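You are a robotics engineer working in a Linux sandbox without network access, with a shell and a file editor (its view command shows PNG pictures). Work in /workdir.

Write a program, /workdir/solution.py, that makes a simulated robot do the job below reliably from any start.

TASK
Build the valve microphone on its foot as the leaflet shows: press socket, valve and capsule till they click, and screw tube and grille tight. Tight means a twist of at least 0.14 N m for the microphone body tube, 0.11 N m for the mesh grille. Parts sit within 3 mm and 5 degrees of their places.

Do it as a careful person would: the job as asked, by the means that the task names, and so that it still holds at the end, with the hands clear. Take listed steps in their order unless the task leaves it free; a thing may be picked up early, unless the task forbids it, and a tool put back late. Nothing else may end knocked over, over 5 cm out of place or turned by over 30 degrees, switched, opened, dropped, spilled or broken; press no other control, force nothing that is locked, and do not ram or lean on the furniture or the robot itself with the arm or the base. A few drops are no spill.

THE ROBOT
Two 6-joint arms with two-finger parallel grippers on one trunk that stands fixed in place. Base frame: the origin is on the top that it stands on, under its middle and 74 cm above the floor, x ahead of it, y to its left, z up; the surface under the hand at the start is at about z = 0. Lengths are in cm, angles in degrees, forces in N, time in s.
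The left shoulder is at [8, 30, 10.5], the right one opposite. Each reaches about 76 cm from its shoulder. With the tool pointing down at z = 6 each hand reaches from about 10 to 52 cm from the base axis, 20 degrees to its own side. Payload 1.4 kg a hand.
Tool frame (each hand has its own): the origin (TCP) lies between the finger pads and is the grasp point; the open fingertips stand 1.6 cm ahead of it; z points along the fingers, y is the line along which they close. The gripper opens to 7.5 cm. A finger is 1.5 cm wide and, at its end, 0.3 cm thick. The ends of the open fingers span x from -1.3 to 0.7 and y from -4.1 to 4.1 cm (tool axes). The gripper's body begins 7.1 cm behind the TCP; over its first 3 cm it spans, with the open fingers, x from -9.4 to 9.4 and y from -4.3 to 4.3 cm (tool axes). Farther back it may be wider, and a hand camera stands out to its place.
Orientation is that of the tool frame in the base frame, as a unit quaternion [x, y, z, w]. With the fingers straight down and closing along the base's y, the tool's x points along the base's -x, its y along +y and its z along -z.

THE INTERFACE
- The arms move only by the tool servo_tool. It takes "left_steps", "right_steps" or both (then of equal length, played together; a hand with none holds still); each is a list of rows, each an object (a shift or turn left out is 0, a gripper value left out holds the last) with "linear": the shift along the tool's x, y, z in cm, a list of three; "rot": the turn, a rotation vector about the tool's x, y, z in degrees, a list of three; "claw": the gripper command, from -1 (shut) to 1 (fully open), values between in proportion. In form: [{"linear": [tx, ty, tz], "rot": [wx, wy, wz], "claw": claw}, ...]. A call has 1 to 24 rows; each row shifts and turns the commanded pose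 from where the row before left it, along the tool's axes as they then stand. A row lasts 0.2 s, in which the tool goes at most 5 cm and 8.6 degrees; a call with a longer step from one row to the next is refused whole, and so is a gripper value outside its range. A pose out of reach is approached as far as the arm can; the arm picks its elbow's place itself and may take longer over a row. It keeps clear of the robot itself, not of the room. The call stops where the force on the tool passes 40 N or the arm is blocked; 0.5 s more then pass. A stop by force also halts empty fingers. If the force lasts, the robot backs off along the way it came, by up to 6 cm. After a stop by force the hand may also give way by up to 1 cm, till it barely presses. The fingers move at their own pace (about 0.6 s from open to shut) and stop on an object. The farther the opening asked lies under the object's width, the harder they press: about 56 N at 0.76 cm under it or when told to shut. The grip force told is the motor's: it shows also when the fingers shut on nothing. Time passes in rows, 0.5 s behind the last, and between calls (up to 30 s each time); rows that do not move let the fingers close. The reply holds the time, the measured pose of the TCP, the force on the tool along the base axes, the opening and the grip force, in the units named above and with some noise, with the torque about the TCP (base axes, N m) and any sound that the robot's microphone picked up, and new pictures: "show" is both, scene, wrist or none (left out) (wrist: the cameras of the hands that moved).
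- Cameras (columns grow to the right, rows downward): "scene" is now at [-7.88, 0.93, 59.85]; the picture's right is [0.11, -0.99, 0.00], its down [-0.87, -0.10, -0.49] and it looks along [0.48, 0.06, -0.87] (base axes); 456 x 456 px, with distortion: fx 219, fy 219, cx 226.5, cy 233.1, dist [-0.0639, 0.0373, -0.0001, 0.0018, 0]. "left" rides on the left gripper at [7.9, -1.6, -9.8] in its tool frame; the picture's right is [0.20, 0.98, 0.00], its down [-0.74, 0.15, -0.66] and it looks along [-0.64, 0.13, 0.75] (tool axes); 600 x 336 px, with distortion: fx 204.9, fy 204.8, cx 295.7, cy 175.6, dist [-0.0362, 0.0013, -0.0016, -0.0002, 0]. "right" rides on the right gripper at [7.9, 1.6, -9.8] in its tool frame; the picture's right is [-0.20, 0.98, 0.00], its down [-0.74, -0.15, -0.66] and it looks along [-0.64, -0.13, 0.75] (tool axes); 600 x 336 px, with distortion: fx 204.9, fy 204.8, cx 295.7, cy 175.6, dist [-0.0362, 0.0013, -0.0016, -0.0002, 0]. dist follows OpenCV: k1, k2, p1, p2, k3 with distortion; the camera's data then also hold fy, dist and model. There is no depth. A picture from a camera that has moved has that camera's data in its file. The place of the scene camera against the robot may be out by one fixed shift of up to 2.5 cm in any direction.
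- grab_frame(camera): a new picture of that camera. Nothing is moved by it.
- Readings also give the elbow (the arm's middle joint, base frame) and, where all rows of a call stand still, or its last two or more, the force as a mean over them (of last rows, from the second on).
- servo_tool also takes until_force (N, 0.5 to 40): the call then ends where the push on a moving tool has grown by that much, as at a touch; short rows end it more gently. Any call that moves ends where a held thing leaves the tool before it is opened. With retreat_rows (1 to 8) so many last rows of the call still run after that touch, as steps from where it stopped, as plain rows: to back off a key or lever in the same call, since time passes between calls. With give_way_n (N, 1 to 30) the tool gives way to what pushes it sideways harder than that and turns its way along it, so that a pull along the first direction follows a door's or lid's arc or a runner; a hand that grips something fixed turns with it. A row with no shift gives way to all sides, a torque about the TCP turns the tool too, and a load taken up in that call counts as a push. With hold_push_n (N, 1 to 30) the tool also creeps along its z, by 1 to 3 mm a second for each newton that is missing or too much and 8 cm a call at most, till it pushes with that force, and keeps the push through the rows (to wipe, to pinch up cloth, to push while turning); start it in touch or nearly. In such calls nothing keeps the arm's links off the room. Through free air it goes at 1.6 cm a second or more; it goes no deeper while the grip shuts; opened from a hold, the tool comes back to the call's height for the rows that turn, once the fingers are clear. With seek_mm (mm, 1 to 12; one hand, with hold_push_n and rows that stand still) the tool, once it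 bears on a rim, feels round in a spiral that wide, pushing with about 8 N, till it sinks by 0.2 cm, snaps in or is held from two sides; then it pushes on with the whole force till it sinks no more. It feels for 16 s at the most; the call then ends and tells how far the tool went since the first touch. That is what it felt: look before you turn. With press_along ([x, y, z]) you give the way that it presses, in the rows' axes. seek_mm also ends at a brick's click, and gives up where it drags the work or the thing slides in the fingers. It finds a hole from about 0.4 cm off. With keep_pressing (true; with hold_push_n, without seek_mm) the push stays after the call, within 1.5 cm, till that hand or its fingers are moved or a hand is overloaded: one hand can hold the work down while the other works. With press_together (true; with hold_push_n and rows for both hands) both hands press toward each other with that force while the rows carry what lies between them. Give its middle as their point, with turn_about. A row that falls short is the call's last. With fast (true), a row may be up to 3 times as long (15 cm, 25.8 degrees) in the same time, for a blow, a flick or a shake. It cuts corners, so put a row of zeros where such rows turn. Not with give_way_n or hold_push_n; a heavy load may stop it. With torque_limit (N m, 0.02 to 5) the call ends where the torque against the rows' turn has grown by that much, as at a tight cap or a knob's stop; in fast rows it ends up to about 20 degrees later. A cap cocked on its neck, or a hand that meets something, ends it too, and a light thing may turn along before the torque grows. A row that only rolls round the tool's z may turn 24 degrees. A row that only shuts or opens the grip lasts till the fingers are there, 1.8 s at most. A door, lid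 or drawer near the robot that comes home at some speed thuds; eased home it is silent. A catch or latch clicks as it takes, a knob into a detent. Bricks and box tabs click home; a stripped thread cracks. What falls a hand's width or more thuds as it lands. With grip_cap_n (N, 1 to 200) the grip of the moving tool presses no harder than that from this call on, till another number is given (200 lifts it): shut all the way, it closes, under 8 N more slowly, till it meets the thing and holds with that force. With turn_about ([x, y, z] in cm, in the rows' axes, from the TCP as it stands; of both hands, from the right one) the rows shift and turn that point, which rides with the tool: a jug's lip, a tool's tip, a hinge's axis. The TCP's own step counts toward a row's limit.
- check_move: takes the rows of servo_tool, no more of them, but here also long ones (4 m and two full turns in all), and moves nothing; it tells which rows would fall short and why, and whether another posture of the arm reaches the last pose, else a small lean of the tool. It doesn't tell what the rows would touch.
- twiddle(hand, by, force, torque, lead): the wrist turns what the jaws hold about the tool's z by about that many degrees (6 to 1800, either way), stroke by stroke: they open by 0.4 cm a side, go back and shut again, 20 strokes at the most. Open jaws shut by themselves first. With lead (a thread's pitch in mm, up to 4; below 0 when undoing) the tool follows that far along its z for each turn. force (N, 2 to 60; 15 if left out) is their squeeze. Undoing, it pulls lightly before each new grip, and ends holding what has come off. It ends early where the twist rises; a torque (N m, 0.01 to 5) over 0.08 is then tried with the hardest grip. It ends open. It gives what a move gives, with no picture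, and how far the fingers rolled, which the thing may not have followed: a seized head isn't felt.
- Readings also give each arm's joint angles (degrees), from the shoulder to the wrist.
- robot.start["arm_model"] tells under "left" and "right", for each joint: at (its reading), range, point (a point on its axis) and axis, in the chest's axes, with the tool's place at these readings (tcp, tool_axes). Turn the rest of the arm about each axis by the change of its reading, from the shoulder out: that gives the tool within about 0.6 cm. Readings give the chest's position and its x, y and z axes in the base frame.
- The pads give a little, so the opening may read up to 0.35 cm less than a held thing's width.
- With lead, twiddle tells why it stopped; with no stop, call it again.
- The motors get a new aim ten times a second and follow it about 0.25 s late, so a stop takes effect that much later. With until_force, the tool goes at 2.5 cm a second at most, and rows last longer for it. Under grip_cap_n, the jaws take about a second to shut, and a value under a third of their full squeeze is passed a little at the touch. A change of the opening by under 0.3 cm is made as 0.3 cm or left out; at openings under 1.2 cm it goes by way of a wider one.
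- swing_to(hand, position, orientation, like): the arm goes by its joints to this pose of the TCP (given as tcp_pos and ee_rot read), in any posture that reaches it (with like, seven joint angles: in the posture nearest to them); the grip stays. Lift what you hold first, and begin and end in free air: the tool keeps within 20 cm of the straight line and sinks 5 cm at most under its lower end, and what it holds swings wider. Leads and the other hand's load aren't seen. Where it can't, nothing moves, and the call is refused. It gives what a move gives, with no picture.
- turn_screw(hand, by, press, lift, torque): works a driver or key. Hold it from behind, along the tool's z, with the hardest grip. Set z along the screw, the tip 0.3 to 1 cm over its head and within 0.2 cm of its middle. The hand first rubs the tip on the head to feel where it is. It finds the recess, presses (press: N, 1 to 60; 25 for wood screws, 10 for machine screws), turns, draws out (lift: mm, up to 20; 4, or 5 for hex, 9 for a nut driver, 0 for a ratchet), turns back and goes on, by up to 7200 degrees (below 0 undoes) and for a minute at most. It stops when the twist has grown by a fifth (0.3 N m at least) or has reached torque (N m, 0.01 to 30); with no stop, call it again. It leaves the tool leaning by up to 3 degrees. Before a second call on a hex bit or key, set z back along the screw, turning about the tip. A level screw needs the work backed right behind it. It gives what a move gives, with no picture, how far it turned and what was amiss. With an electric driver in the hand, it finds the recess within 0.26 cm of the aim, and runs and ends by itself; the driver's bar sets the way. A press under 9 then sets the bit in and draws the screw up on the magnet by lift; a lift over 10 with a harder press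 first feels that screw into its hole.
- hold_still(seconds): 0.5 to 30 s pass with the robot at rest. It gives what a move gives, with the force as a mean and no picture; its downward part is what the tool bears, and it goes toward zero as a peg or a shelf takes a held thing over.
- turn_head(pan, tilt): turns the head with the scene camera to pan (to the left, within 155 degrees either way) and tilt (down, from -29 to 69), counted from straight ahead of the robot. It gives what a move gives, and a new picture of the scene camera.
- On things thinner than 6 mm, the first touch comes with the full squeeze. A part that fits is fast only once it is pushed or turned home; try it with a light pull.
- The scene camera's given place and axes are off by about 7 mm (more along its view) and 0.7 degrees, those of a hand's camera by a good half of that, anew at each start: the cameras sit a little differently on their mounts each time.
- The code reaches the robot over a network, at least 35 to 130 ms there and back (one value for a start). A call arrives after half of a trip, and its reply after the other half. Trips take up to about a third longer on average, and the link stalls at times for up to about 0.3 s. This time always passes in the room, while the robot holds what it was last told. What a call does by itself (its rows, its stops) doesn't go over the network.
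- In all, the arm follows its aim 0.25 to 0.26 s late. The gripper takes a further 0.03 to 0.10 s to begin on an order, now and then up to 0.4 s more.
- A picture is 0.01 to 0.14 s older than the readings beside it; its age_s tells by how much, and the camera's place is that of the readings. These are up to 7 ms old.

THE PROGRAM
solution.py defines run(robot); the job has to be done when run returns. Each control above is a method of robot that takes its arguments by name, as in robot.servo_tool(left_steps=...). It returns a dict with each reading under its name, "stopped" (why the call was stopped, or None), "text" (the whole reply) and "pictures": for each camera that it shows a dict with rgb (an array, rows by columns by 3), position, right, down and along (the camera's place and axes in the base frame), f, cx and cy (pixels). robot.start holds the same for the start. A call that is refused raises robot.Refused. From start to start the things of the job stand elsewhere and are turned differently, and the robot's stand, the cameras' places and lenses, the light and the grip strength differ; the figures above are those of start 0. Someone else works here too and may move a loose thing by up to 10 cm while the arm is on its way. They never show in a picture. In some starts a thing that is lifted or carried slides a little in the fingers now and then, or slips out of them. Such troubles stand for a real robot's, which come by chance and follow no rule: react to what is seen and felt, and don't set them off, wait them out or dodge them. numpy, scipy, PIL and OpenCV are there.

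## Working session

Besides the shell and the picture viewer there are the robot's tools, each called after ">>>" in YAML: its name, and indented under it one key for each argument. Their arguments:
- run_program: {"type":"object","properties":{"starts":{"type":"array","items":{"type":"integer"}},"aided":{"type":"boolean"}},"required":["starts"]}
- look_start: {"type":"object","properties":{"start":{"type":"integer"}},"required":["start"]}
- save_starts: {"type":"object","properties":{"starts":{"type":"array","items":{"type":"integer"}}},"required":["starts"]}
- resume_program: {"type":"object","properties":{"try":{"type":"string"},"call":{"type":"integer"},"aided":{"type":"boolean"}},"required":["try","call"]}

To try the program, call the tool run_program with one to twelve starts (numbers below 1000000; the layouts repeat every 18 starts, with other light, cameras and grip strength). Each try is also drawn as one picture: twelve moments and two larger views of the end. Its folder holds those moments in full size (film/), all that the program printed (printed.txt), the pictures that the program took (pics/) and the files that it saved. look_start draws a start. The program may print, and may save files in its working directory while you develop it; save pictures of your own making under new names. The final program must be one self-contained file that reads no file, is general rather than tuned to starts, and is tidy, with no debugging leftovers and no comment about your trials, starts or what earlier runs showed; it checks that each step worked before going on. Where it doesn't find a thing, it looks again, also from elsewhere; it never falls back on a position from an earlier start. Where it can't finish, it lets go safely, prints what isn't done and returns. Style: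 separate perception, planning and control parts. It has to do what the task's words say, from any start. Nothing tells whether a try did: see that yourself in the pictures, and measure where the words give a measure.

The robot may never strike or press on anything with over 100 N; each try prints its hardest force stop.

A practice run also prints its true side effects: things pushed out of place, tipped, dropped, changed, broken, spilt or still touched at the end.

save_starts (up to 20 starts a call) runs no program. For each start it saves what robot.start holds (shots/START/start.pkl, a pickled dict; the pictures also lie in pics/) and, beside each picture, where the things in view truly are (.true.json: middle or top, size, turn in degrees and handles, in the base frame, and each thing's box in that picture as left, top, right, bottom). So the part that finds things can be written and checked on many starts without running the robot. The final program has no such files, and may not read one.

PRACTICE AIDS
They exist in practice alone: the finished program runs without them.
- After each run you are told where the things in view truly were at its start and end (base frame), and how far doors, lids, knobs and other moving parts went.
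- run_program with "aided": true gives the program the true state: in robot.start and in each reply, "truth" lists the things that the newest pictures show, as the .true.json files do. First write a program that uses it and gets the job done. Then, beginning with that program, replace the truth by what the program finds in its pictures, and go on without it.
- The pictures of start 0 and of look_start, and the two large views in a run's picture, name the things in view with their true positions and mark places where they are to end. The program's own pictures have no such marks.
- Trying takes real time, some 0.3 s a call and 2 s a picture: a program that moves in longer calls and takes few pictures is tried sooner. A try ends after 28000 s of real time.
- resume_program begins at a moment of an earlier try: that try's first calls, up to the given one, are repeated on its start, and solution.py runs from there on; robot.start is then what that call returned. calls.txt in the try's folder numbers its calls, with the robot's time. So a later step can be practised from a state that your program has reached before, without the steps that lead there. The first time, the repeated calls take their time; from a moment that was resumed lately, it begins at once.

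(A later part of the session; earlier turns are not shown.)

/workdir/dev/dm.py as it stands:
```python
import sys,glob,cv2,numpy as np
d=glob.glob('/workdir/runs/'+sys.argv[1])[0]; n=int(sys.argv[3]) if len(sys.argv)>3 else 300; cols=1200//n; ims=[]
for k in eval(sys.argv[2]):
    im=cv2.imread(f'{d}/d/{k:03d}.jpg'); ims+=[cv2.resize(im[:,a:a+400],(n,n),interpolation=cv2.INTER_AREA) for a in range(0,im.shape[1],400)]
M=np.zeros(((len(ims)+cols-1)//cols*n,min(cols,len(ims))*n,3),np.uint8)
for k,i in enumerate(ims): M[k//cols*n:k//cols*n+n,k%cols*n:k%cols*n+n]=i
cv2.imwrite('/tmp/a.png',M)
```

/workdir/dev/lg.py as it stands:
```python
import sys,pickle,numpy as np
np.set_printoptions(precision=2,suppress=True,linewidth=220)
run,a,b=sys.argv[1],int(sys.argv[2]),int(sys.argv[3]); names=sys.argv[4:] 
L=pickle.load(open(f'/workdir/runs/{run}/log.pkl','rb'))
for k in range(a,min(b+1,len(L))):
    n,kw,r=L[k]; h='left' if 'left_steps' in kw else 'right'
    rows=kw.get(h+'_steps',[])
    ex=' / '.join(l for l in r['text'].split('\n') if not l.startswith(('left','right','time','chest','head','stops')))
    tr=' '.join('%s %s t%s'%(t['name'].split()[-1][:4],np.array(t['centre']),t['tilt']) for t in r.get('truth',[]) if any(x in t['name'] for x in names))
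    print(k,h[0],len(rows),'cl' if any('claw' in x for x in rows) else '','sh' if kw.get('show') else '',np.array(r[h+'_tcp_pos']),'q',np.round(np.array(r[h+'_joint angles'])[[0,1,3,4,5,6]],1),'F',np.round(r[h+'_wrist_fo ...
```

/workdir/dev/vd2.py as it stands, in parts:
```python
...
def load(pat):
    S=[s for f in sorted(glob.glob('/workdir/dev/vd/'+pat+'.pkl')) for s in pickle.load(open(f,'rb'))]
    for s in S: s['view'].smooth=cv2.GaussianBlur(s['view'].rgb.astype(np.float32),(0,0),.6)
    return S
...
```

```bash
cd /workdir/dev; python dm.py 034_start81 "[98,100,101,102,103,104,105,106]" 300; cat src/c_view3.py; sed -n 1,148p src/b_solid.py
```

```text
# ======================================================================================================
# Perception: which way round the valve is
# ======================================================================================================

VALVE_MIDDLE = 2.65
VALVE_REVERSED = pose(2 * VALVE_MIDDLE * Z, rot(180 * X))

# What speaks for the mirrored dome and against the dull base: in any view, and the more the end faces the camera.
# The columns are the end's warmth, its light and its dark shades, and the grain of each tone along and across the axis.
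DOME_SIGNS = np.array([[1.1, 3.7, 2.2, 2.5, 1.7, 5.5, 2.5, 2.3, -1.1],
                       [-16.4, 6.6, 4.9, 0.4, 0.2, -0.3, 0.5, 0.2, -0.0]])


def end_looks(view, T):
    """The looks of the valve's two ends against those of its body, and how far the top end faces the camera."""
    axis, middle = T[:3, 2], apply(T, Z * VALVE_MIDDLE)
    side, grid = unit(np.cross(axis, middle - view.eye)), np.mgrid[-0.7:0.71:0.14, -0.7:0.71:0.14][..., None]
    disc, patches, looks = np.hypot(*grid[..., 0]) < 0.72, [], []
    for centre in middle + np.outer([0, 2, -2], axis):
        patches.append(tones_of(view.colours(view.project(
            centre + grid[0] * np.cross(side, unit(centre - view.eye)) + grid[1] * side))))
    for patch in patches[1:]:
        warm, _, light = patch[:, disc] - np.median(patches[0][:, disc], axis=1)[:, None]
        grain = np.sqrt(np.square(np.gradient(patch, axis=(1, 2)))[..., disc].mean(-1))
        looks.append(np.r_[warm.mean(), np.percentile(light, [85, 10]), np.log(grain + [0.004, 0.002, 0.005]).ravel()])
    return looks[0], looks[1], axis @ unit(view.eye - middle)


def dome_odds(canvas, T):
    """By one near and free view, the log odds that the valve is the way round that the pose says."""
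    view, core = canvas.view, apply(T, np.outer([0.2, 1.3, 2.6, 4, 5], Z))
    if (norm(core[2] - view.eye) > 36 or not view.shows(core, 6).all()
            or any(blocker.hides(core, view.eye).any() for blocker in canvas.blockers("valve"))):
        return 0
    top, bottom, facing = end_looks(view, T)
    odds = DOME_SIGNS[0] @ (top - bottom) + facing * DOME_SIGNS[1] @ (top + bottom)
    return np.clip(odds / 2, -3, 3) * (abs(facing) < 0.93)
# ======================================================================================================
# Shapes
# ======================================================================================================


class Solid:
    """A turned part. Its outline runs from the axis at the bottom, round the outside, to the axis at the top.

    A row holds a corner's radius and height, how plainly that corner shows as an edge, and the paint from there on.
    """

    def __init__(self, *outline, inside=None):
        self.inside = inside
        self.corners = np.array([row[:2] for row in outline], float)
        self.plain = np.array([row[2] for row in outline], float)
        self.paints = [row[3] for row in outline[:-1]]
        self.colours = sorted(set(self.paints) - {None})
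        self.runs = np.diff(self.corners, axis=0)
        self.normals = unit(self.runs[:, ::-1] * [1, -1])
        self.sides = np.vstack([self.normals[:1], self.normals, self.normals[-1:]])
        self.radius, self.length = self.corners.max(0)
        self.bulk = []
        for (r0, low), (r1, high) in zip(self.corners, self.corners[1:]):
            if high > low and self.bulk and 0 <= self.bulk[-1][0] - max(r0, r1) < 0.3:
                self.bulk[-1][2] = high
            elif high > low:
                self.bulk.append([max(r0, r1), low, high])

    @staticmethod
    def _spun(flat, angles):
        return np.column_stack([flat[:, 0] * np.cos(angles), flat[:, 0] * np.sin(angles), flat[:, 1]])

    def _counts(self, spacing):
        return np.ceil(2 * np.pi * self.corners[:, 0] / spacing).astype(int)

    def _along_outline(self, spacing):
        counts = np.ceil(norm(self.runs) / spacing).astype(int)
        index = np.repeat(np.arange(len(counts)), counts)
        share = np.concatenate([(np.arange(n) + 0.5) / n for n in counts])
        return index, self.corners[index] + share[:, None] * self.runs[index], (norm(self.runs) / counts)[index]

    def edges(self, eye, spacing):
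        """Points, tangents and weights of the creases and outlines seen from the eye, in own axes."""
        index = np.repeat(np.arange(len(self.corners)), self._counts(spacing))
        angles = np.concatenate([np.arange(n) * 2 * np.pi / max(n, 1) for n in self._counts(spacing)])
        creases = self._spun(self.corners[index], angles)
        facing = [(self._spun(self.sides[index + k], angles) * (eye - creases)).sum(1) for k in (0, 1)]
        plain = np.where(facing[0] * facing[1] < 0, 1.0, self.plain[index])
        index, angles, creases, plain = (a[plain > 0] for a in (index, angles, creases, plain))
        crease_normals = self._spun(unit(self.sides[index] + self.sides[index + 1]), angles)
        crease_tangents = np.column_stack([-np.sin(angles), np.cos(angles), 0 * angles])
        run, flat, lengths = self._along_outline(spacing)
        normal = self.normals[run]
        with np.errstate(divide="ignore", invalid="ignore"):
            cosine = ((flat - [0, eye[2]]) * normal).sum(1) / (normal[:, 0] * norm(eye[:2]))
        grazed = np.tile(np.flatnonzero((np.abs(cosine) < 1) & (normal[:, 0] > 0)), 2)
        turn = np.arctan2(eye[1], eye[0]) + np.arccos(cosine[grazed]) * np.repeat([1, -1], len(grazed) // 2)
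        limbs, limb_normals = self._spun(flat[grazed], turn), self._spun(normal[grazed], turn)
        points, normals = np.vstack([creases, limbs]), np.vstack([crease_normals, limb_normals])
        tangents = np.vstack([crease_tangents, unit(np.cross(limb_normals, limbs - eye))])
        weights = np.r_[plain, lengths[grazed] / spacing]
        seen = ~self.hides(points + 0.02 * normals, eye)
        found = points[seen], tangents[seen], weights[seen]
        if self.inside:
            return tuple(np.concatenate(pair) for pair in zip(found, self.inside.edges(eye, 1.5 * spacing)))
        return found

    def cast(self, origins, directions):
        """How far along each ray the surface is first met, and on which run of the outline."""
        across, up = self.normals.T
        p, d = origins[..., None], directions[..., None]
        level = (self.corners[:-1] * self.normals).sum(1) - up * p[..., 2, :]
        a = across ** 2 * (d[..., 0, :] ** 2 + d[..., 1, :] ** 2) - (up * d[..., 2, :]) ** 2
        b = across ** 2 * (p[..., 0, :] * d[..., 0, :] + p[..., 1, :] * d[..., 1, :]) + up * d[..., 2, :] * level
        c = across ** 2 * (p[..., 0, :] ** 2 + p[..., 1, :] ** 2) - level ** 2
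        square = b * b - a * c
        a = np.where(np.abs(a) < 1e-12, 1e-12, a)
        nearest = np.full(square.shape, np.inf)
        for sign in (1, -1):
            t = (-b + sign * np.sqrt(np.maximum(square, 0))) / a
            r = np.hypot(p[..., 0, :] + t * d[..., 0, :], p[..., 1, :] + t * d[..., 1, :]) - self.corners[:-1, 0]
            z = p[..., 2, :] + t * d[..., 2, :] - self.corners[:-1, 1]
            share = (r * self.runs[:, 0] + z * self.runs[:, 1]) / (self.runs ** 2).sum(1)
            met = (t > 0) & (share >= 0) & (share <= 1) & (np.abs(r * across + z * up) < 1e-3)
            nearest = np.where(met, np.minimum(nearest, t), nearest)
        return nearest.min(-1), nearest.argmin(-1)

    def hides(self, points, eye):
        """Which of the points this solid hides from the eye, all in its own axes."""
        towards, middle = unit(eye - points), Z * self.length / 2
        near = norm(np.cross(middle - points, towards)) < np.hypot(self.radius, self.length / 2)
        hidden = np.zeros(len(points), bool)
        hidden[near] = self.cast(points[near], towards[near])[0] < norm(eye - points[near])
        return hidden

    def skin(self, spacing):
        """Points spread over the surface: the points, their normals, their runs and the area that each stands for."""
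        run, flat, lengths = self._along_outline(spacing)
        counts = np.ceil(2 * np.pi * flat[:, 0] / spacing).astype(int)
        index = np.repeat(np.arange(len(run)), counts)
        angles = np.concatenate([(np.arange(n) + k % 2 / 2) * 2 * np.pi / n for k, n in enumerate(counts)])
        areas = (2 * np.pi * flat[:, 0] * lengths / counts)[index]
        return self._spun(flat[index], angles), self._spun(self.normals[run[index]], angles), run[index], areas

    def closed(self):
        """The painted outside alone, its open ends covered."""
        rows = [(*corner, 0, paint) for corner, paint in zip(self.corners, self.paints) if paint]
        last = self.corners[self.paints.index(rows[0][3]) + len(rows)]
        rows = [(0, rows[0][1], 0, rows[0][3])] * bool(rows[0][0]) + rows + [(*last, 0, rows[-1][3])] * bool(last[0])
        return Solid(*rows, (0, last[1], 0, None))


class Convex:
    """The convex hull of some points."""

    def __init__(self, points):
        self.planes = np.unique(ConvexHull(points).equations.round(6), axis=0)

    def _heights(self, points):
        return points @ self.planes[:, :3].T + self.planes[:, 3]

    def distance(self, points):
        return self._heights(points).max(-1)

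    def hides(self, points, eye, margin=0.12):
        start, end = self._heights(eye) - margin, self._heights(points) - margin
        crossing = start / np.where(start == end, 1e-9, start - end)
        enter = np.where(start > 0, np.where(end < 0, crossing, np.inf), 0).max(-1)
        return enter < np.where((start <= 0) & (end > 0), crossing, 1).min(-1)


class Balls:
    def __init__(self, middles, radii):
        self.middles, self.radii = middles, radii

    def distance(self, points):
        squares = (points ** 2).sum(-1)[..., None] - 2 * points @ self.middles.T + (self.middles ** 2).sum(-1)
        return (np.sqrt(np.maximum(squares, 0)) - self.radii).min(-1)

    def hides(self, points, eye):
        middles = self.middles - eye
        reach = np.clip(unit(points - eye) @ middles.T, 0, norm(points - eye)[:, None])
        gaps = (middles ** 2).sum(1) - 2 * reach * (unit(points - eye) @ middles.T) + reach ** 2
        return (gaps < self.radii ** 2).any(1)


def box(low, high):
    return Convex(np.array(list(itertools.product(*zip(low, high))), float))
```

View /tmp/a.png

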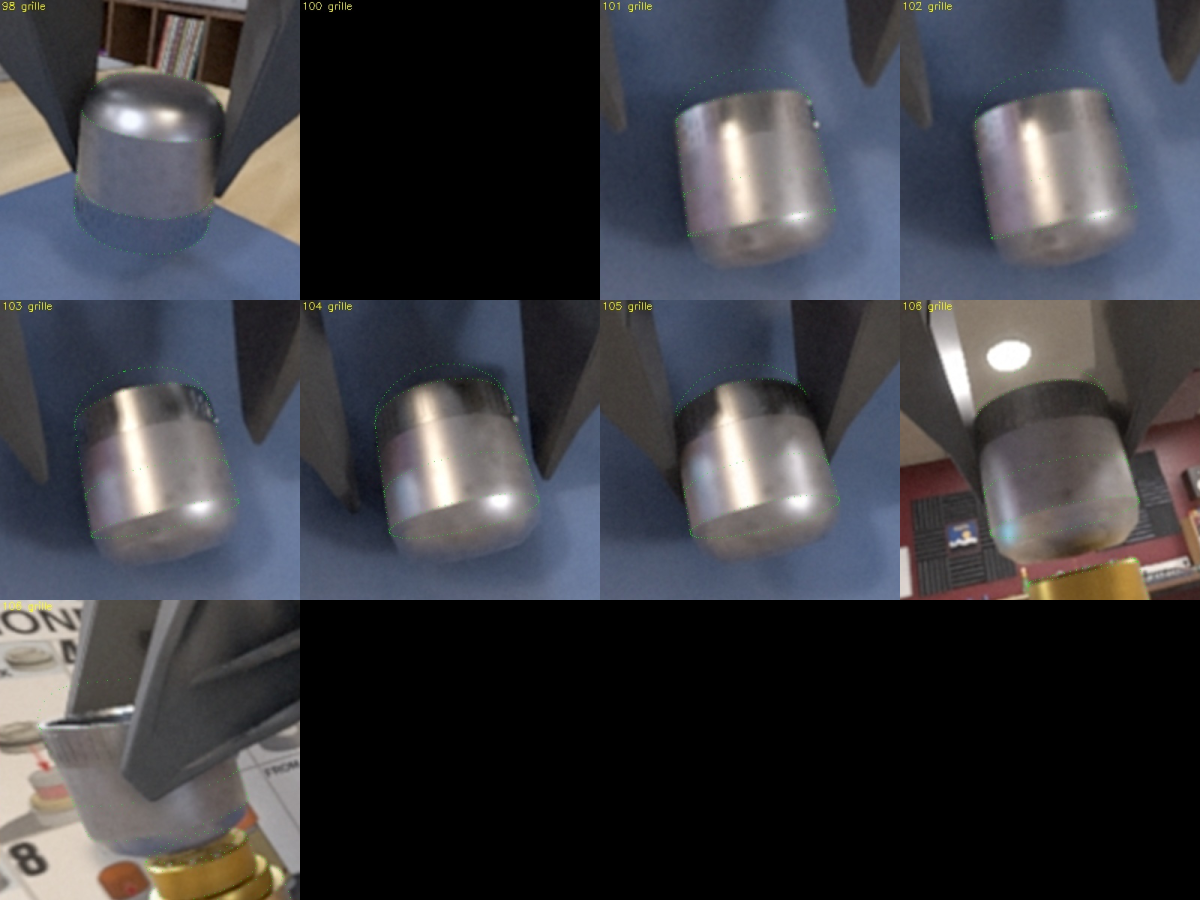

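```bash
cd /workdir/dev; export OMP_NUM_THREADS=1; python - <<'E'
import pickle,numpy as np
L=pickle.load(open('/workdir/runs/034_start78/log.pkl','rb')); prev=None; o=''
for i,(n,k,r) in enumerate(L):
    for t in r.get('truth',[]):
        if t['name']=='microphone foot':
            s=(t['centre'][:2],t['yaw'],t['tilt'])
            if s!=prev: o+='%d:%s,%s/%.0f/%s '%(i,*s[0],s[1],s[2])
            prev=s
print(o)
E
grep -n "twist\|> screw\|< screw" ../runs/034_start78/steps.txt | cut -c1-150; echo; grep -B12 -A6 "TROUBLE" ../runs/034_start82/steps.txt | cut -c1-180; grep -B9 -A3 "TROUBLE" ../runs/034_start86/steps.txt | cut -c1-180
```

```text
0:30.6,0.7/-89/0 273:29.8,1.1/-99/0 505:29.8,1.2/-100/0 506:29.8,1.4/-102/0 850:29.8,1.3/-102/0 871:29.8,1.4/-102/0 878:29.8,1.3/-102/0 881:29.8,1.3/-103/0 
153: 271  558.9 > screw tube
160: 308  616.2   twist (120, np.False_) 5 6 9 9 5 9 9 5 13 8 10 7 11 7 8 -2 w 4.66
162: 332  650.7   twist (120, np.False_) 9 12 9 8 13 4 8 7 4 5 9 10 9 7 11 2 w 4.66
164: 355  683.9   twist (120, np.False_) 8 9 7 12 4 7 7 7 10 9 5 9 5 9 9 -6 w 4.6
166: 379  718.1   twist (120, np.False_) 10 9 10 8 10 7 8 10 7 7 10 7 10 11 9 -4 w 4.64
168: 401  750.5   twist (120, np.False_) 9 5 10 9 11 10 10 8 4 7 9 9 9 3 7 -5 w 4.66
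170: 425  784.9   twist (120, np.False_) 10 10 10 7 3 8 11 8 10 4 8 9 7 9 9 4 w 4.6
172: 449  819.5   twist (120, np.False_) 14 11 7 8 5 10 12 6 10 6 9 11 7 11 9 -3 w 4.64
174: 471  851.7   twist (120, np.False_) 10 8 9 6 4 10 10 8 13 10 7 12 10 9 4 1 w 4.66
176: 496  887.5   twist (120, np.False_) 7 12 10 7 12 9 7 8 7 6 8 10 15 22 25 28 9 w 4.62
178: 508  908.1   twist (16, np.True_) 17 33 38 5 w 4.6
180: 518  923.0   twist (16, np.True_) 29 25 45 8 w 4.6
182: 525  931.6 < screw  err [ 0.03 -0.23 -0.09] tilt 0/0 on foot [0.03 3.1  0.97] cpu 8
240: 615 1087.8 > screw grille
247: 641 1130.2   twist (90, np.False_) 7 10 8 6 10 9 9 12 8 9 11 10 2 w 4.56
249: 661 1159.2   twist (90, np.False_) 12 5 7 5 12 9 8 9 8 6 9 10 0 w 4.56
251: 682 1188.8   twist (90, np.False_) 5 9 5 8 9 9 10 9 9 6 9 7 -1 w 4.56
253: 703 1218.4   twist (90, np.False_) 10 7 10 6 8 10 8 8 7 10 12 9 1 w 4.56
255: 721 1245.2   twist (90, np.False_) 5 7 5 8 9 12 9 11 9 8 10 12 -3 w 4.56
257: 742 1275.3   twist (90, np.False_) 5 9 6 10 7 8 11 8 10 8 8 10 0 w 4.54
259: 763 1305.0   twist (90, np.False_) 6 9 10 8 9 13 9 4 8 10 7 10 -3 w 4.54
261: 783 1333.5   twist (90, np.False_) 8 9 6 10 9 4 10 10 8 12 6 5 2 w 4.51
263: 803 1362.0   twist (90, np.False_) 11 8 9 8 9 9 11 12 9 9 6 7 -3 w 4.51
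265: 822 1389.4   twist (90, np.False_) 9 8 5 7 8 8 12 11 8 9 10 5 0 w 4.51
267: 843 1418.8   twist (90, np.False_) 7 6 5 7 7 8 10 11 11 9 10 7 7 w 4.54
269: 864 1449.1   twist (90, np.False_) 6 7 10 5 8 8 9 8 11 19 23 23 26 1 w 4.54
271: 872 1463.5   twist (12, np.True_) 24 48 6 w 4.54
273: 881 1477.2   twist (12, np.True_) 31 52 10 w 4.54
275: 885 1482.3 < screw  err [ 0.02 -0.05  0.08] tilt 0/0 on foot [ 0.21 12.76  1.08] cpu 8

 824 1357.5 < take  err [ 0.01  0.02 -0.04] tilt 0/0 on foot [13.85  2.21  0.49] cpu 2
 824 1357.5 > carry foam
 827 1366.7 < carry  err [ 0.08  0.1  -0.11] tilt 0/0 on foot [ 0.14 19.38  0.63] cpu 0
 827 1366.7 > insert foam
 827 1366.7 > watch foam
 828 1370.3 < watch  err [-0.01  0.09 -0.11] tilt 0/0 on foot [ 0.15 19.38  0.6 ] cpu 0
 828 1370.3 > line_up foam
 829 1371.0   look 103 rl foo .98/.57|foa* .63/.70 foa err [-0.01 -0.01  0.01] tilt 0/0 1s
 835 1378.6   look 104 rl foo .98/.57|foa* .63/.69 foa err [-0.01  0.02 -0.01] tilt 0/0 1s
 835 1378.6 < line_up  err [-0.01  0.02 -0.01] tilt 0/0 on foot [ 0.13 17.67  0.36] cpu 2
 838 1384.1   bear 0.50 3N [ 0.53 15.86  1.62] 
 840 1386.4   look 105 rl foo .98/.59|foa* .58/.29 foa err [ 0.02 -0.02 -0.02] tilt 9/9 2s
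 840 1386.4 TROUBLE foam the foam has not gone in
 840 1386.4 > insert foam
 840 1386.4 > watch foam
 840 1386.4 < watch  err [ 0.02 -0.02 -0.02] tilt 9/9 on foot [ 0.26 16.    9.03] cpu 0
 840 1386.4 > line_up foam
 841 1388.8   look 106 rl foo .97/.57|foa* .53/.65 foa err [ 0.02 -0.02 -0.01] tilt 9/9 1s
 852 1405.8   look 107 rl foo .97/.58|foa* .50/.66 foa err [ 0.01 -0.02 -0.03] tilt 1/1 1s
  45  122.7 > insert transformer
  45  122.7 > watch transformer
  45  122.7 < watch  err [ 0.09 -0.15 -0.05] tilt 1/1 on foot [0.13 5.82 0.57] cpu 1
  45  122.7 > line_up transformer
  46  124.1   look 5 l foo .86/.50|foa .99/.63|gri .80/.56|cap .76/.50|tra* .51/.57|val .81/.31 tra err [ 0.04 -0.17 -0.02] tilt 1/1 0s
  51  130.9   look 6 l foo .86/.50|foa .99/.64|gri .82/.55|cap .64/.53|tra* .27/.57|val .79/.34 tra err [ 0.05 -0.12 -0.04] tilt 0/0 0s
  51  130.9 < line_up  err [ 0.05 -0.12 -0.04] tilt 0/0 on foot [0.05 4.32 0.17] cpu 1
  53  133.8   bear 0.50 3N [0.22 3.93 0.15] 
  55  135.8   look 7 l foo .89/.51|foa .99/.62|gri .80/.52|cap .52/.50|tra* .15/.65|val .73/.32 tra err [ 0.08 -0.1  -0.07] tilt 0/0 0s
  55  135.8 TROUBLE transformer the transformer has not gone in
  55  135.8 > insert transformer
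  55  135.8 > watch transformer
  55  135.8 < watch  err [ 0.08 -0.1  -0.07] tilt 0/0 on foot [0.25 3.98 0.23] cpu 1
```

```bash
cd /workdir/dev; grep -B3 -A2 "TROUBLE" ../runs/034_start85/steps.txt | cut -c1-180; n=$(grep TROUBLE ../runs/034_start85/steps.txt | awk '{print $1}'); python lg.py 034_start85 $((n-3)) $((n+2)) foam | cut -c1-250; grep -B3 -A2 "TROUBLE" ../runs/034_start73/steps.txt | cut -c1-200 | head -40
```

```text
 815 1318.8   look 103 l foa .98/.71 foa err [ 0.08 -0.03 -0.04] tilt 1/0 0s
 820 1324.0   look 104 l foa .97/.72 foa err [ 0.09 -0.01 -0.04] tilt 1/0 0s
 824 1328.0 < close_in  err [ 0.09 -0.01 -0.04] tilt 1/0 on foot [26.04 -0.18  1.49] cpu 1
 825 1330.0 TROUBLE foam the fingers have not closed on the foam as they should
 827 1332.3 > take foam
 827 1332.3 > close_in foam left score -0.3 pitch 32 open 7.5
822 l 2   [ 20.17 -10.56   5.43] q [ 70.5  18.5 101.8  29.3  89.6   1.4] F [-1.  5. -1.] w 7.47 0.0 shie [ 20.4 -10.8   3.9] t0 
823 l 2   [ 20.17 -10.57   5.43] q [ 70.5  18.5 101.7  29.3  89.6   1.4] F [-2.  5. -1.] w 7.47 0.0 shie [ 20.4 -10.8   3.9] t0 
824 l 2   [ 20.17 -10.57   5.44] q [ 70.5  18.5 101.7  29.3  89.6   1.4] F [-1.  5. -0.] w 7.47 0.1 shie [ 20.4 -10.8   3.9] t0 
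825 l 2 cl  [ 20.19 -10.55   5.38] q [ 70.5  18.7 101.5  29.5  89.7   1.2] F [-2.  5. -1.] w 4.64 14.3 shie [ 20.4 -10.9   3.9] t0 
826 l 3   [ 20.22 -10.53   5.39] q [ 70.4  18.7 101.5  29.6  89.7   1.2] F [0. 2. 1.] w 5.38 1.3 shie [ 20.4 -10.9   3.9] t0 
827 l 2 cl  [ 20.19 -10.53   5.39] q [ 70.5  18.7 101.5  29.6  89.7   1.2] F [-0.  0.  1.] w 6.77 0.1 shie [ 20.4 -10.9   3.9] t0 
  94  193.9   look 19 l tub .97/.61 val err [ 0.56  0.18 -0.07] tilt 89/90 sense 12.0 0s
  97  197.6   look 20 l tub .99/.58 val err [ 0.55  0.12 -0.09] tilt 88/90 sense 12.0 0s
 101  202.1   look 21 l tub .86/.11|val -.58/.11 val  sense 0.0 2s CHANGED tube lost  CHANGED valve lost 
 101  202.1 TROUBLE valve the tube is not where it was
 101  202.1 > find tube
 105  216.8   look 22 l foo 1.00/.49 val  sense 0.0 0s
 105  216.8 < find  err [ 0.08  0.02 -0.07] tilt 90/90 on foot [ 9.88  2.38 90.18] cpu 3
 105  216.8 TROUBLE valve no hand can take it to its place
 105  216.8 TROUBLE valve no hand can take it to its place
 105  216.8 TROUBLE valve no hand can take it to its place
 105  216.8 TROUBLE valve no hand can take it to its place
 105  216.8 TROUBLE valve no hand can take it to its place
 105  216.8 TROUBLE valve no hand can take it to its place
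 105  216.8 TROUBLE valve no hand can take it to its place
 105  216.8 TROUBLE valve no hand can take it to its place
 105  216.8 TROUBLE valve no hand can take it to its place
 105  216.8 TROUBLE valve no hand can take it to its place
 105  216.8 TROUBLE valve no hand can take it to its place
 105  216.8 TROUBLE valve no hand can take it to its place
 105  216.8 TROUBLE valve no hand can take it to its place
 105  216.8 TROUBLE valve no hand can take it to its place
 105  216.8 TROUBLE valve no hand can take it to its place
 105  216.8 TROUBLE valve no hand can take it to its place
 105  216.8 TROUBLE valve no hand can take it to its place
 105  216.8 TROUBLE valve no hand can take it to its place
 105  216.8 TROUBLE valve no hand can take it to its place
 105  216.8 > take tube
 105  216.8 > close_in tube right score -2.2 pitch -56 open 5.76
 111  263.4   look 23 r foo .59/.47|tub .62/.56|val -.67/.15 tub err [ 0.14  0.14 -0.1 ] tilt 90/90 1s CHANGED valve lost 
 111  263.4 TROUBLE valve the valve is not where it was
 111  263.4 > find valve
 116  279.8   look 24 r foo 1.00/.54|tub .94/.68 val  sense 0.0 0s
```

```bash
cd /workdir/dev; python lg.py 034_start78 262 274 foot tube | cut -c1-250; sed -n 140,156p ../runs/034_start78/steps.txt | cut -c1-200; echo; python lg.py 034_start73 96 102 glass tube | cut -c1-250; grep -n "look" ../runs/034_start73/steps.txt | sed -n 16,28p | cut -c1-200; echo; python lg.py 034_start82 835 841 foam | cut -c1-200;  python lg.py 034_start82 852 859 foam | cut -c1-200
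```

```text
262 l 5   [30.82  1.05 11.47] q [ 69.9   1.4 127.1   6.2 151.8  38.5] F [ 1. -1. -1.] w 4.62 41.4 foot [30.6  0.7  3.2] t0 tube [30.6  0.7 10.7] t1 
263 l 5   [30.91  0.97 11.67] q [ 69.9   1.4 127.    5.3 152.   37.1] F [ 0. -2. -1.] w 4.62 40.4 foot [30.6  0.7  3.2] t0 tube [30.7  0.6 10.9] t1 
264 l 5   [30.88  1.07 11.58] q [ 69.9   1.4 127.1   5.8 152.1  37.9] F [ 1. -0. -2.] w 4.62 41.0 foot [30.6  0.7  3.2] t0 tube [30.6  0.7 10.9] t1 
265 l 1  sh [30.88  1.06 11.59] q [ 69.9   1.4 127.1   5.8 152.1  37.9] F [ 1. -1. -2.] w 4.62 40.7 foot [30.6  0.7  3.2] t0 tube [30.6  0.7 10.9] t1 
266 l 3   [30.81  1.04 10.77] q [ 70.    2.7 127.1   6.  152.2  38.6] F [-1.  2. -1.] w 4.62 40.1 foot [30.6  0.7  3.2] t0 tube [30.6  0.7 10.1] t0 
267 l 3   [30.88  1.1  10.8 ] q [ 69.9   2.7 127.1   6.1 152.2  38.7] F [-0. -1. -1.] w 4.62 41.4 foot [30.6  0.7  3.2] t0 tube [30.6  0.7 10.1] t0 
268 l 1  sh [30.88  1.1  10.8 ] q [ 69.9   2.7 127.1   6.1 152.2  38.7] F [-0. -0. -1.] w 4.62 40.9 foot [30.6  0.7  3.2] t0 tube [30.6  0.7 10.1] t0 
269 l 2 cl  [30.9   1.08 10.82] q [ 69.8   2.7 127.1   6.  152.2  38.7] F [ 0. -1. -1.] w 6.01 0.1 foot [30.6  0.7  3.2] t0 tube [30.6  0.7 10.1] t0 
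270 l 10   [26.63  1.11  9.05] q [ 73.7   3.4 121.   30.2 145.9  57.4] F [-0.  5. -2.] w 6.01 0.1 foot [30.6  0.7  3.2] t0 tube [30.6  0.7 10.1] t0 
271 l 1  sh [26.62  1.11  9.04] q [ 73.7   3.4 121.   30.3 145.9  57.5] F [ 1.  5. -0.] w 6.01 0.0 foot [30.6  0.7  3.2] t0 tube [30.6  0.7 10.1] t0 
272 l 11   [26.56  1.03 15.05] q [ 73.7   0.3 110.1  44.3 145.5  57.5] F [ 0.  1. -2.] w 6.01 0.1 foot [30.6  0.7  3.2] t0 tube [30.6  0.7 10.1] t0 
273 l 24   [28.74 43.99 23.7 ] q [-30.6 -11.4  90.1  74.1  92.3   2.5] F [ 1. -1. -2.] w 6.01 0.0 foot [29.8  1.1  3.2] t0 tube [29.8  1.1 10.1] t0 
274 l 3   [27.48 44.96 24.17] q [-35.  -12.2  89.5  75.3  89.8   0.2] F [ 0. -0. -3.] w 6.01 0.1 foot [29.8  1.1  3.2] t0 tube [29.8  1.1 10.1] t0 
 242  509.6   look 47 lr foo .74/.52|tub* -.43/.72|cap .70/.68 tub err [ 0.05  0.05 -0.07] tilt 2/2 1s
 244  513.7   look 48 lr foo .75/.52|tub* -.12/.72|cap .72/.69 tub err [0.08 0.01 0.01] tilt 0/1 1s
 244  513.7 < line_up  err [0.08 0.01 0.01] tilt 0/1 on foot [0.04 7.32 0.12] cpu 2
 245  516.1 > line_up tube
 246  516.9   look 49 lr foo .74/.46|tub* -.20/.70|cap .68/.69 tub err [ 0.    0.05 -0.03] tilt 1/1 1s
 256  533.6   look 50 lr foo .74/.41|tub* -.03/.69|cap .69/.69 tub err [-0.01  0.   -0.01] tilt 0/0 1s
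 265  548.6   look 51 lr foo .76/.42|tub* -.08/.72|cap .71/.69 tub err [ 0.07 -0.04 -0.04] tilt 1/1 1s
 265  548.6 < line_up  err [ 0.07 -0.04 -0.04] tilt 1/1 on foot [0.1  4.57 0.67] cpu 3
 268  553.0   look 52 lr foo .80/.43|tub* -.11/.71|cap .69/.70 tub err [ 0.03 -0.03 -0.06] tilt 0/0 1s
 268  553.0 > let_go tube
 271  558.9   look 53 lr foo .75/.43|tub .45/.68|gri .55/.59|cap .40/.61 tub err [ 0.04 -0.03 -0.05] tilt 0/0 1s
 271  558.9 < let_go  err [ 0.04 -0.03 -0.05] tilt 0/0 on foot [0.03 3.75 0.26] cpu 1
 271  558.9 < insert  err [ 0.04 -0.03 -0.05] tilt 0/0 on foot [0.03 3.75 0.26] cpu 10
 271  558.9 > screw tube
 271  558.9 > close_in tube right score 0.4 pitch 8 open 6.66
 277  575.5   look 54 r foo .71/.15|tub .33/.19 tub err [-0.01 -0.07 -0.07] tilt 0/0 1s
 279  578.9   look 55 r foo .95/.58|tub .61/.57 tub err [-0.01 -0.04 -0.05] tilt 0/0 0s

96 l 2   [39.44  6.53  4.3 ] q [ 36.5  33.6  78.4  69.5 108.2  89.4] F [ 2. -2.  1.] w 4.78 0.1 valv [39.3  6.2  2.1] t90 tube [38.9 -1.8  3.5] t90 
97 l 1  sh [39.44  6.53  4.3 ] q [ 36.5  33.6  78.5  69.5 108.2  89.4] F [ 2. -2. -0.] w 4.78 0.1 valv [39.3  6.2  2.1] t90 tube [38.9 -1.8  3.5] t90 
98 l 4   [39.13  6.13  2.86] q [ 35.6  33.7  81.4  65.8 104.5  88.2] F [-1.  1.  1.] w 4.78 0.2 valv [39.3  6.2  2.1] t90 tube [37.9 -1.9  3.5] t90 
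99 l 2   [39.19  6.2   3.05] q [ 35.6  34.1  80.4  66.9 104.6  88.2] F [-6.  3. -1.] w 4.78 0.0 valv [39.3  6.2  2.1] t90 tube [37.9 -1.9  3.5] t90 
100 l 2   [39.33  6.18  2.96] q [ 35.6  34.   80.8  66.1 104.8  88.3] F [ 2. -4.  1.] w 4.78 0.1 valv [39.3  6.2  2.1] t90 tube [37.9 -1.9  3.5] t90 
101 l 1  sh [39.36  6.16  2.96] q [ 35.6  34.   80.8  66.1 104.8  88.5] F [ 3. -2.  1.] w 4.78 0.0 valv [39.3  6.2  2.1] t90 tube [37.9 -1.9  3.5] t90 
102 l 21   [35.89  0.99 13.44] q [32.4 34.3 61.6 86.  75.1 85.2] F [-5.  1. -2.] w 4.78 0.0 valv [39.3  6.2  2.1] t90 tube [37.2 -1.9  3.5] t90 
53:  76  157.0   look 15 lr foo .84/.57|tub .89/.60|foa .95/.76|gri .78/.45|soc* .94/.59|cap .65/.78|val .80/.32 soc err [-0.    0.01 -0.01] tilt 0/1 1s
55:  79  160.8   look 16 lr foo .85/.55|tub .89/.59|foa .94/.77|gri .79/.47|soc* .93/.59|cap .68/.80|val .82/.34 soc err [ 0.01  0.08 -0.01] tilt 1/2 1s
60:  87  172.2   look 17 lr foo .87/.55|tub .89/.58|foa .92/.77|gri .76/.45|cap .63/.79|val .87/.36 val err [ 0.55  0.2  -0.07] tilt 89/90 sense 12.0 1s
65:  93  192.8   look 18 l tub .96/.61 val err [ 0.56  0.2  -0.06] tilt 89/90 sense 12.0 0s
66:  94  193.9   look 19 l tub .97/.61 val err [ 0.56  0.18 -0.07] tilt 89/90 sense 12.0 0s
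67:  97  197.6   look 20 l tub .99/.58 val err [ 0.55  0.12 -0.09] tilt 88/90 sense 12.0 0s
68: 101  202.1   look 21 l tub .86/.11|val -.58/.11 val  sense 0.0 2s CHANGED tube lost  CHANGED valve lost 
71: 105  216.8   look 22 l foo 1.00/.49 val  sense 0.0 0s
94: 111  263.4   look 23 r foo .59/.47|tub .62/.56|val -.67/.15 tub err [ 0.14  0.14 -0.1 ] tilt 90/90 1s CHANGED valve lost 
97: 116  279.8   look 24 r foo 1.00/.54|tub .94/.68 val  sense 0.0 0s
101: 120  290.9   look 25 r tub .94/.63 val err [ 0.3  -0.13 -0.04] tilt 90/90 sense 3.0 0s
102: 122  292.9   look 26 r tub .97/.66 val err [ 0.3  -0.14 -0.05] tilt 90/90 sense 3.0 0s
103: 125  296.5   look 27 r tub .95/.61 val err [ 0.3  -0.14 -0.05] tilt 90/90 sense 3.0 0s

835 l 1  sh [25.94 25.67 17.98] q [ -9.  -22.3 113.1  72.3  67.4  14.5] F [2. 2. 2.] w 6.66 0.1 shie [28.8 13.8 21.6] t0 
836 r 3   [28.02 14.68 23.2 ] q [61.7 28.4 50.7 60.2 82.9 -4.2] F [-2. -3. -4.] w 5.27 1.9 shie [28.8 14.  21. ] t1 
837 r 6   [28.44 14.8  22.27] q [61.1 22.7 63.9 48.5 82.  -4.3] F [1. 4. 6.] w 5.32 3.9 shie [29.  14.3 20.1] t10 
838 r 6   [28.36 14.76 22.09] q [61.2 25.  59.8 52.5 82.1 -4.5] F [-3. -4. -2.] w 5.34 4.3 shie [29.  14.2 20.1] t10 
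839 r 5   [28.34 14.61 22.04] q [61.2 25.  59.6 53.1 82.1 -4.7] F [-0.  0. -1.] w 5.7 29.1 shie [28.9 14.  19.9] t9 
840 l 1  sh [25.91 25.64 17.98] q [ -9.  -22.3 113.1  72.2  67.4  14.5] F [1. 1. 1.] w 6.66 0.0 shie [28.9 14.  19.9] t9 
841 l 1  sh [25.91 25.64 17.97] q [ -9.  -22.3 113.2  72.2  67.4  14.5] F [1. 1. 2.] w 6.66 0.1 shie [28.9 14.  19.9] t9 
852 l 1  sh [25.88 25.59 17.91] q [ -8.9 -22.4 113.3  72.2  67.3  14.5] F [1. 1. 2.] w 6.66 0.0 shie [28.8 13.8 21.9] t1 
853 r 3   [28.27 14.21 23.53] q [60.2 15.7 74.2 39.  79.7 -4.5] F [-3. -5. -4.] w 5.7 29.6 shie [28.9 13.9 21.3] t0 
854 r 7   [28.17 14.06 20.35] q [60.2 14.1 83.6 31.3 79.7 -4.5] F [2. 4. 3.] w 5.7 29.4 shie [28.8 13.8 18. ] t0 
855 r 4   [27.9  14.06 19.74] q [60.5 14.2 84.4 31.1 79.9 -4.6] F [1. 2. 6.] w 5.7 28.9 shie [28.8 13.7 17.6] t0 
856 r 4   [27.94 14.08 19.9 ] q [60.5 14.1 84.3 31.1 79.8 -4.7] F [2. 2. 1.] w 5.7 29.5 shie [28.8 13.7 17.6] t0 
857 l 1  sh [25.87 25.57 17.89] q [ -8.9 -22.4 113.4  72.2  67.3  14.6] F [1. 1. 1.] w 6.66 0.0 shie [28.8 13.7 17.6] t0 
858 r 2 cl  [27.96 14.06 19.9 ] q [60.5 14.1 84.3 31.1 79.8 -4.7] F [0. 0. 0.] w 7.11 0.0 shie [28.8 13.7 17.6] t0 
859 r 10   [26.95 10.46 23.35] q [59.2  6.9 85.3 37.2 79.  -5.5] F [1. 4. 2.] w 7.11 0.1 shie [28.8 13.7 17.6] t0 
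```

```bash
cd /workdir && ls && ls dev dev/src && wc -l dev/src/*
```

```text
dev
pics
runs
shots
solution.py
start0
dev:
b1.py
ba.py
ba2.py
ba3.py
ba4.py
bl.py
bl2.py
build.sh
c1.py
c2.py
c3.py
c4.py
c5.py
c6.py
cache
ck1.py
ck2.py
dm.py
ex1.py
ex2.py
ex3.py
ex4.py
ex5.py
ex_base.py
fake.py
fin.py
fing.npy
fing.py
ins.py
k1.py
k2.py
k3.py
k4.py
k5.py
k6.py
k7.py
kin.pkl
kin.py
lg.py
lib.py
mk.py
mont.py
mv.py
old
p1.py
p2.py
paint.pkl
par.json
plot.py
seed.py
sl.py
src
sub.py
sv.py
t.py
t1.py
t10.py
t11.py
t12.py
t2.py
t3.py
t4.py
t5.py
t6.py
t7.py
t8.py
t9.py
tl.py
tr.py
v1.py
v2.py
vd
vd1.py
vd2.py
vd3.py
vd4.py
vis0.py
x_1.py
x_2.py
x_3.py
x_check.py
x_full.py
x_survey.py
x_valve.py
zdev.py

dev/src:
a0_head.py
a_geom.py
b_solid.py
b_things.py
b_things2.py
c_view.py
c_view2.py
c_view3.py
d_arm.py
e_find.py
e_scene.py
f_plan.py
f_plan2.py
g_hand.py
h_job.py
    13 dev/src/a0_head.py
   119 dev/src/a_geom.py
   148 dev/src/b_solid.py
    51 dev/src/b_things.py
    18 dev/src/b_things2.py
   261 dev/src/c_view.py
   124 dev/src/c_view2.py
    37 dev/src/c_view3.py
   114 dev/src/d_arm.py
   176 dev/src/e_find.py
   322 dev/src/e_scene.py
   151 dev/src/f_plan.py
   238 dev/src/f_plan2.py
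   231 dev/src/g_hand.py
   461 dev/src/h_job.py
  2464 total
```

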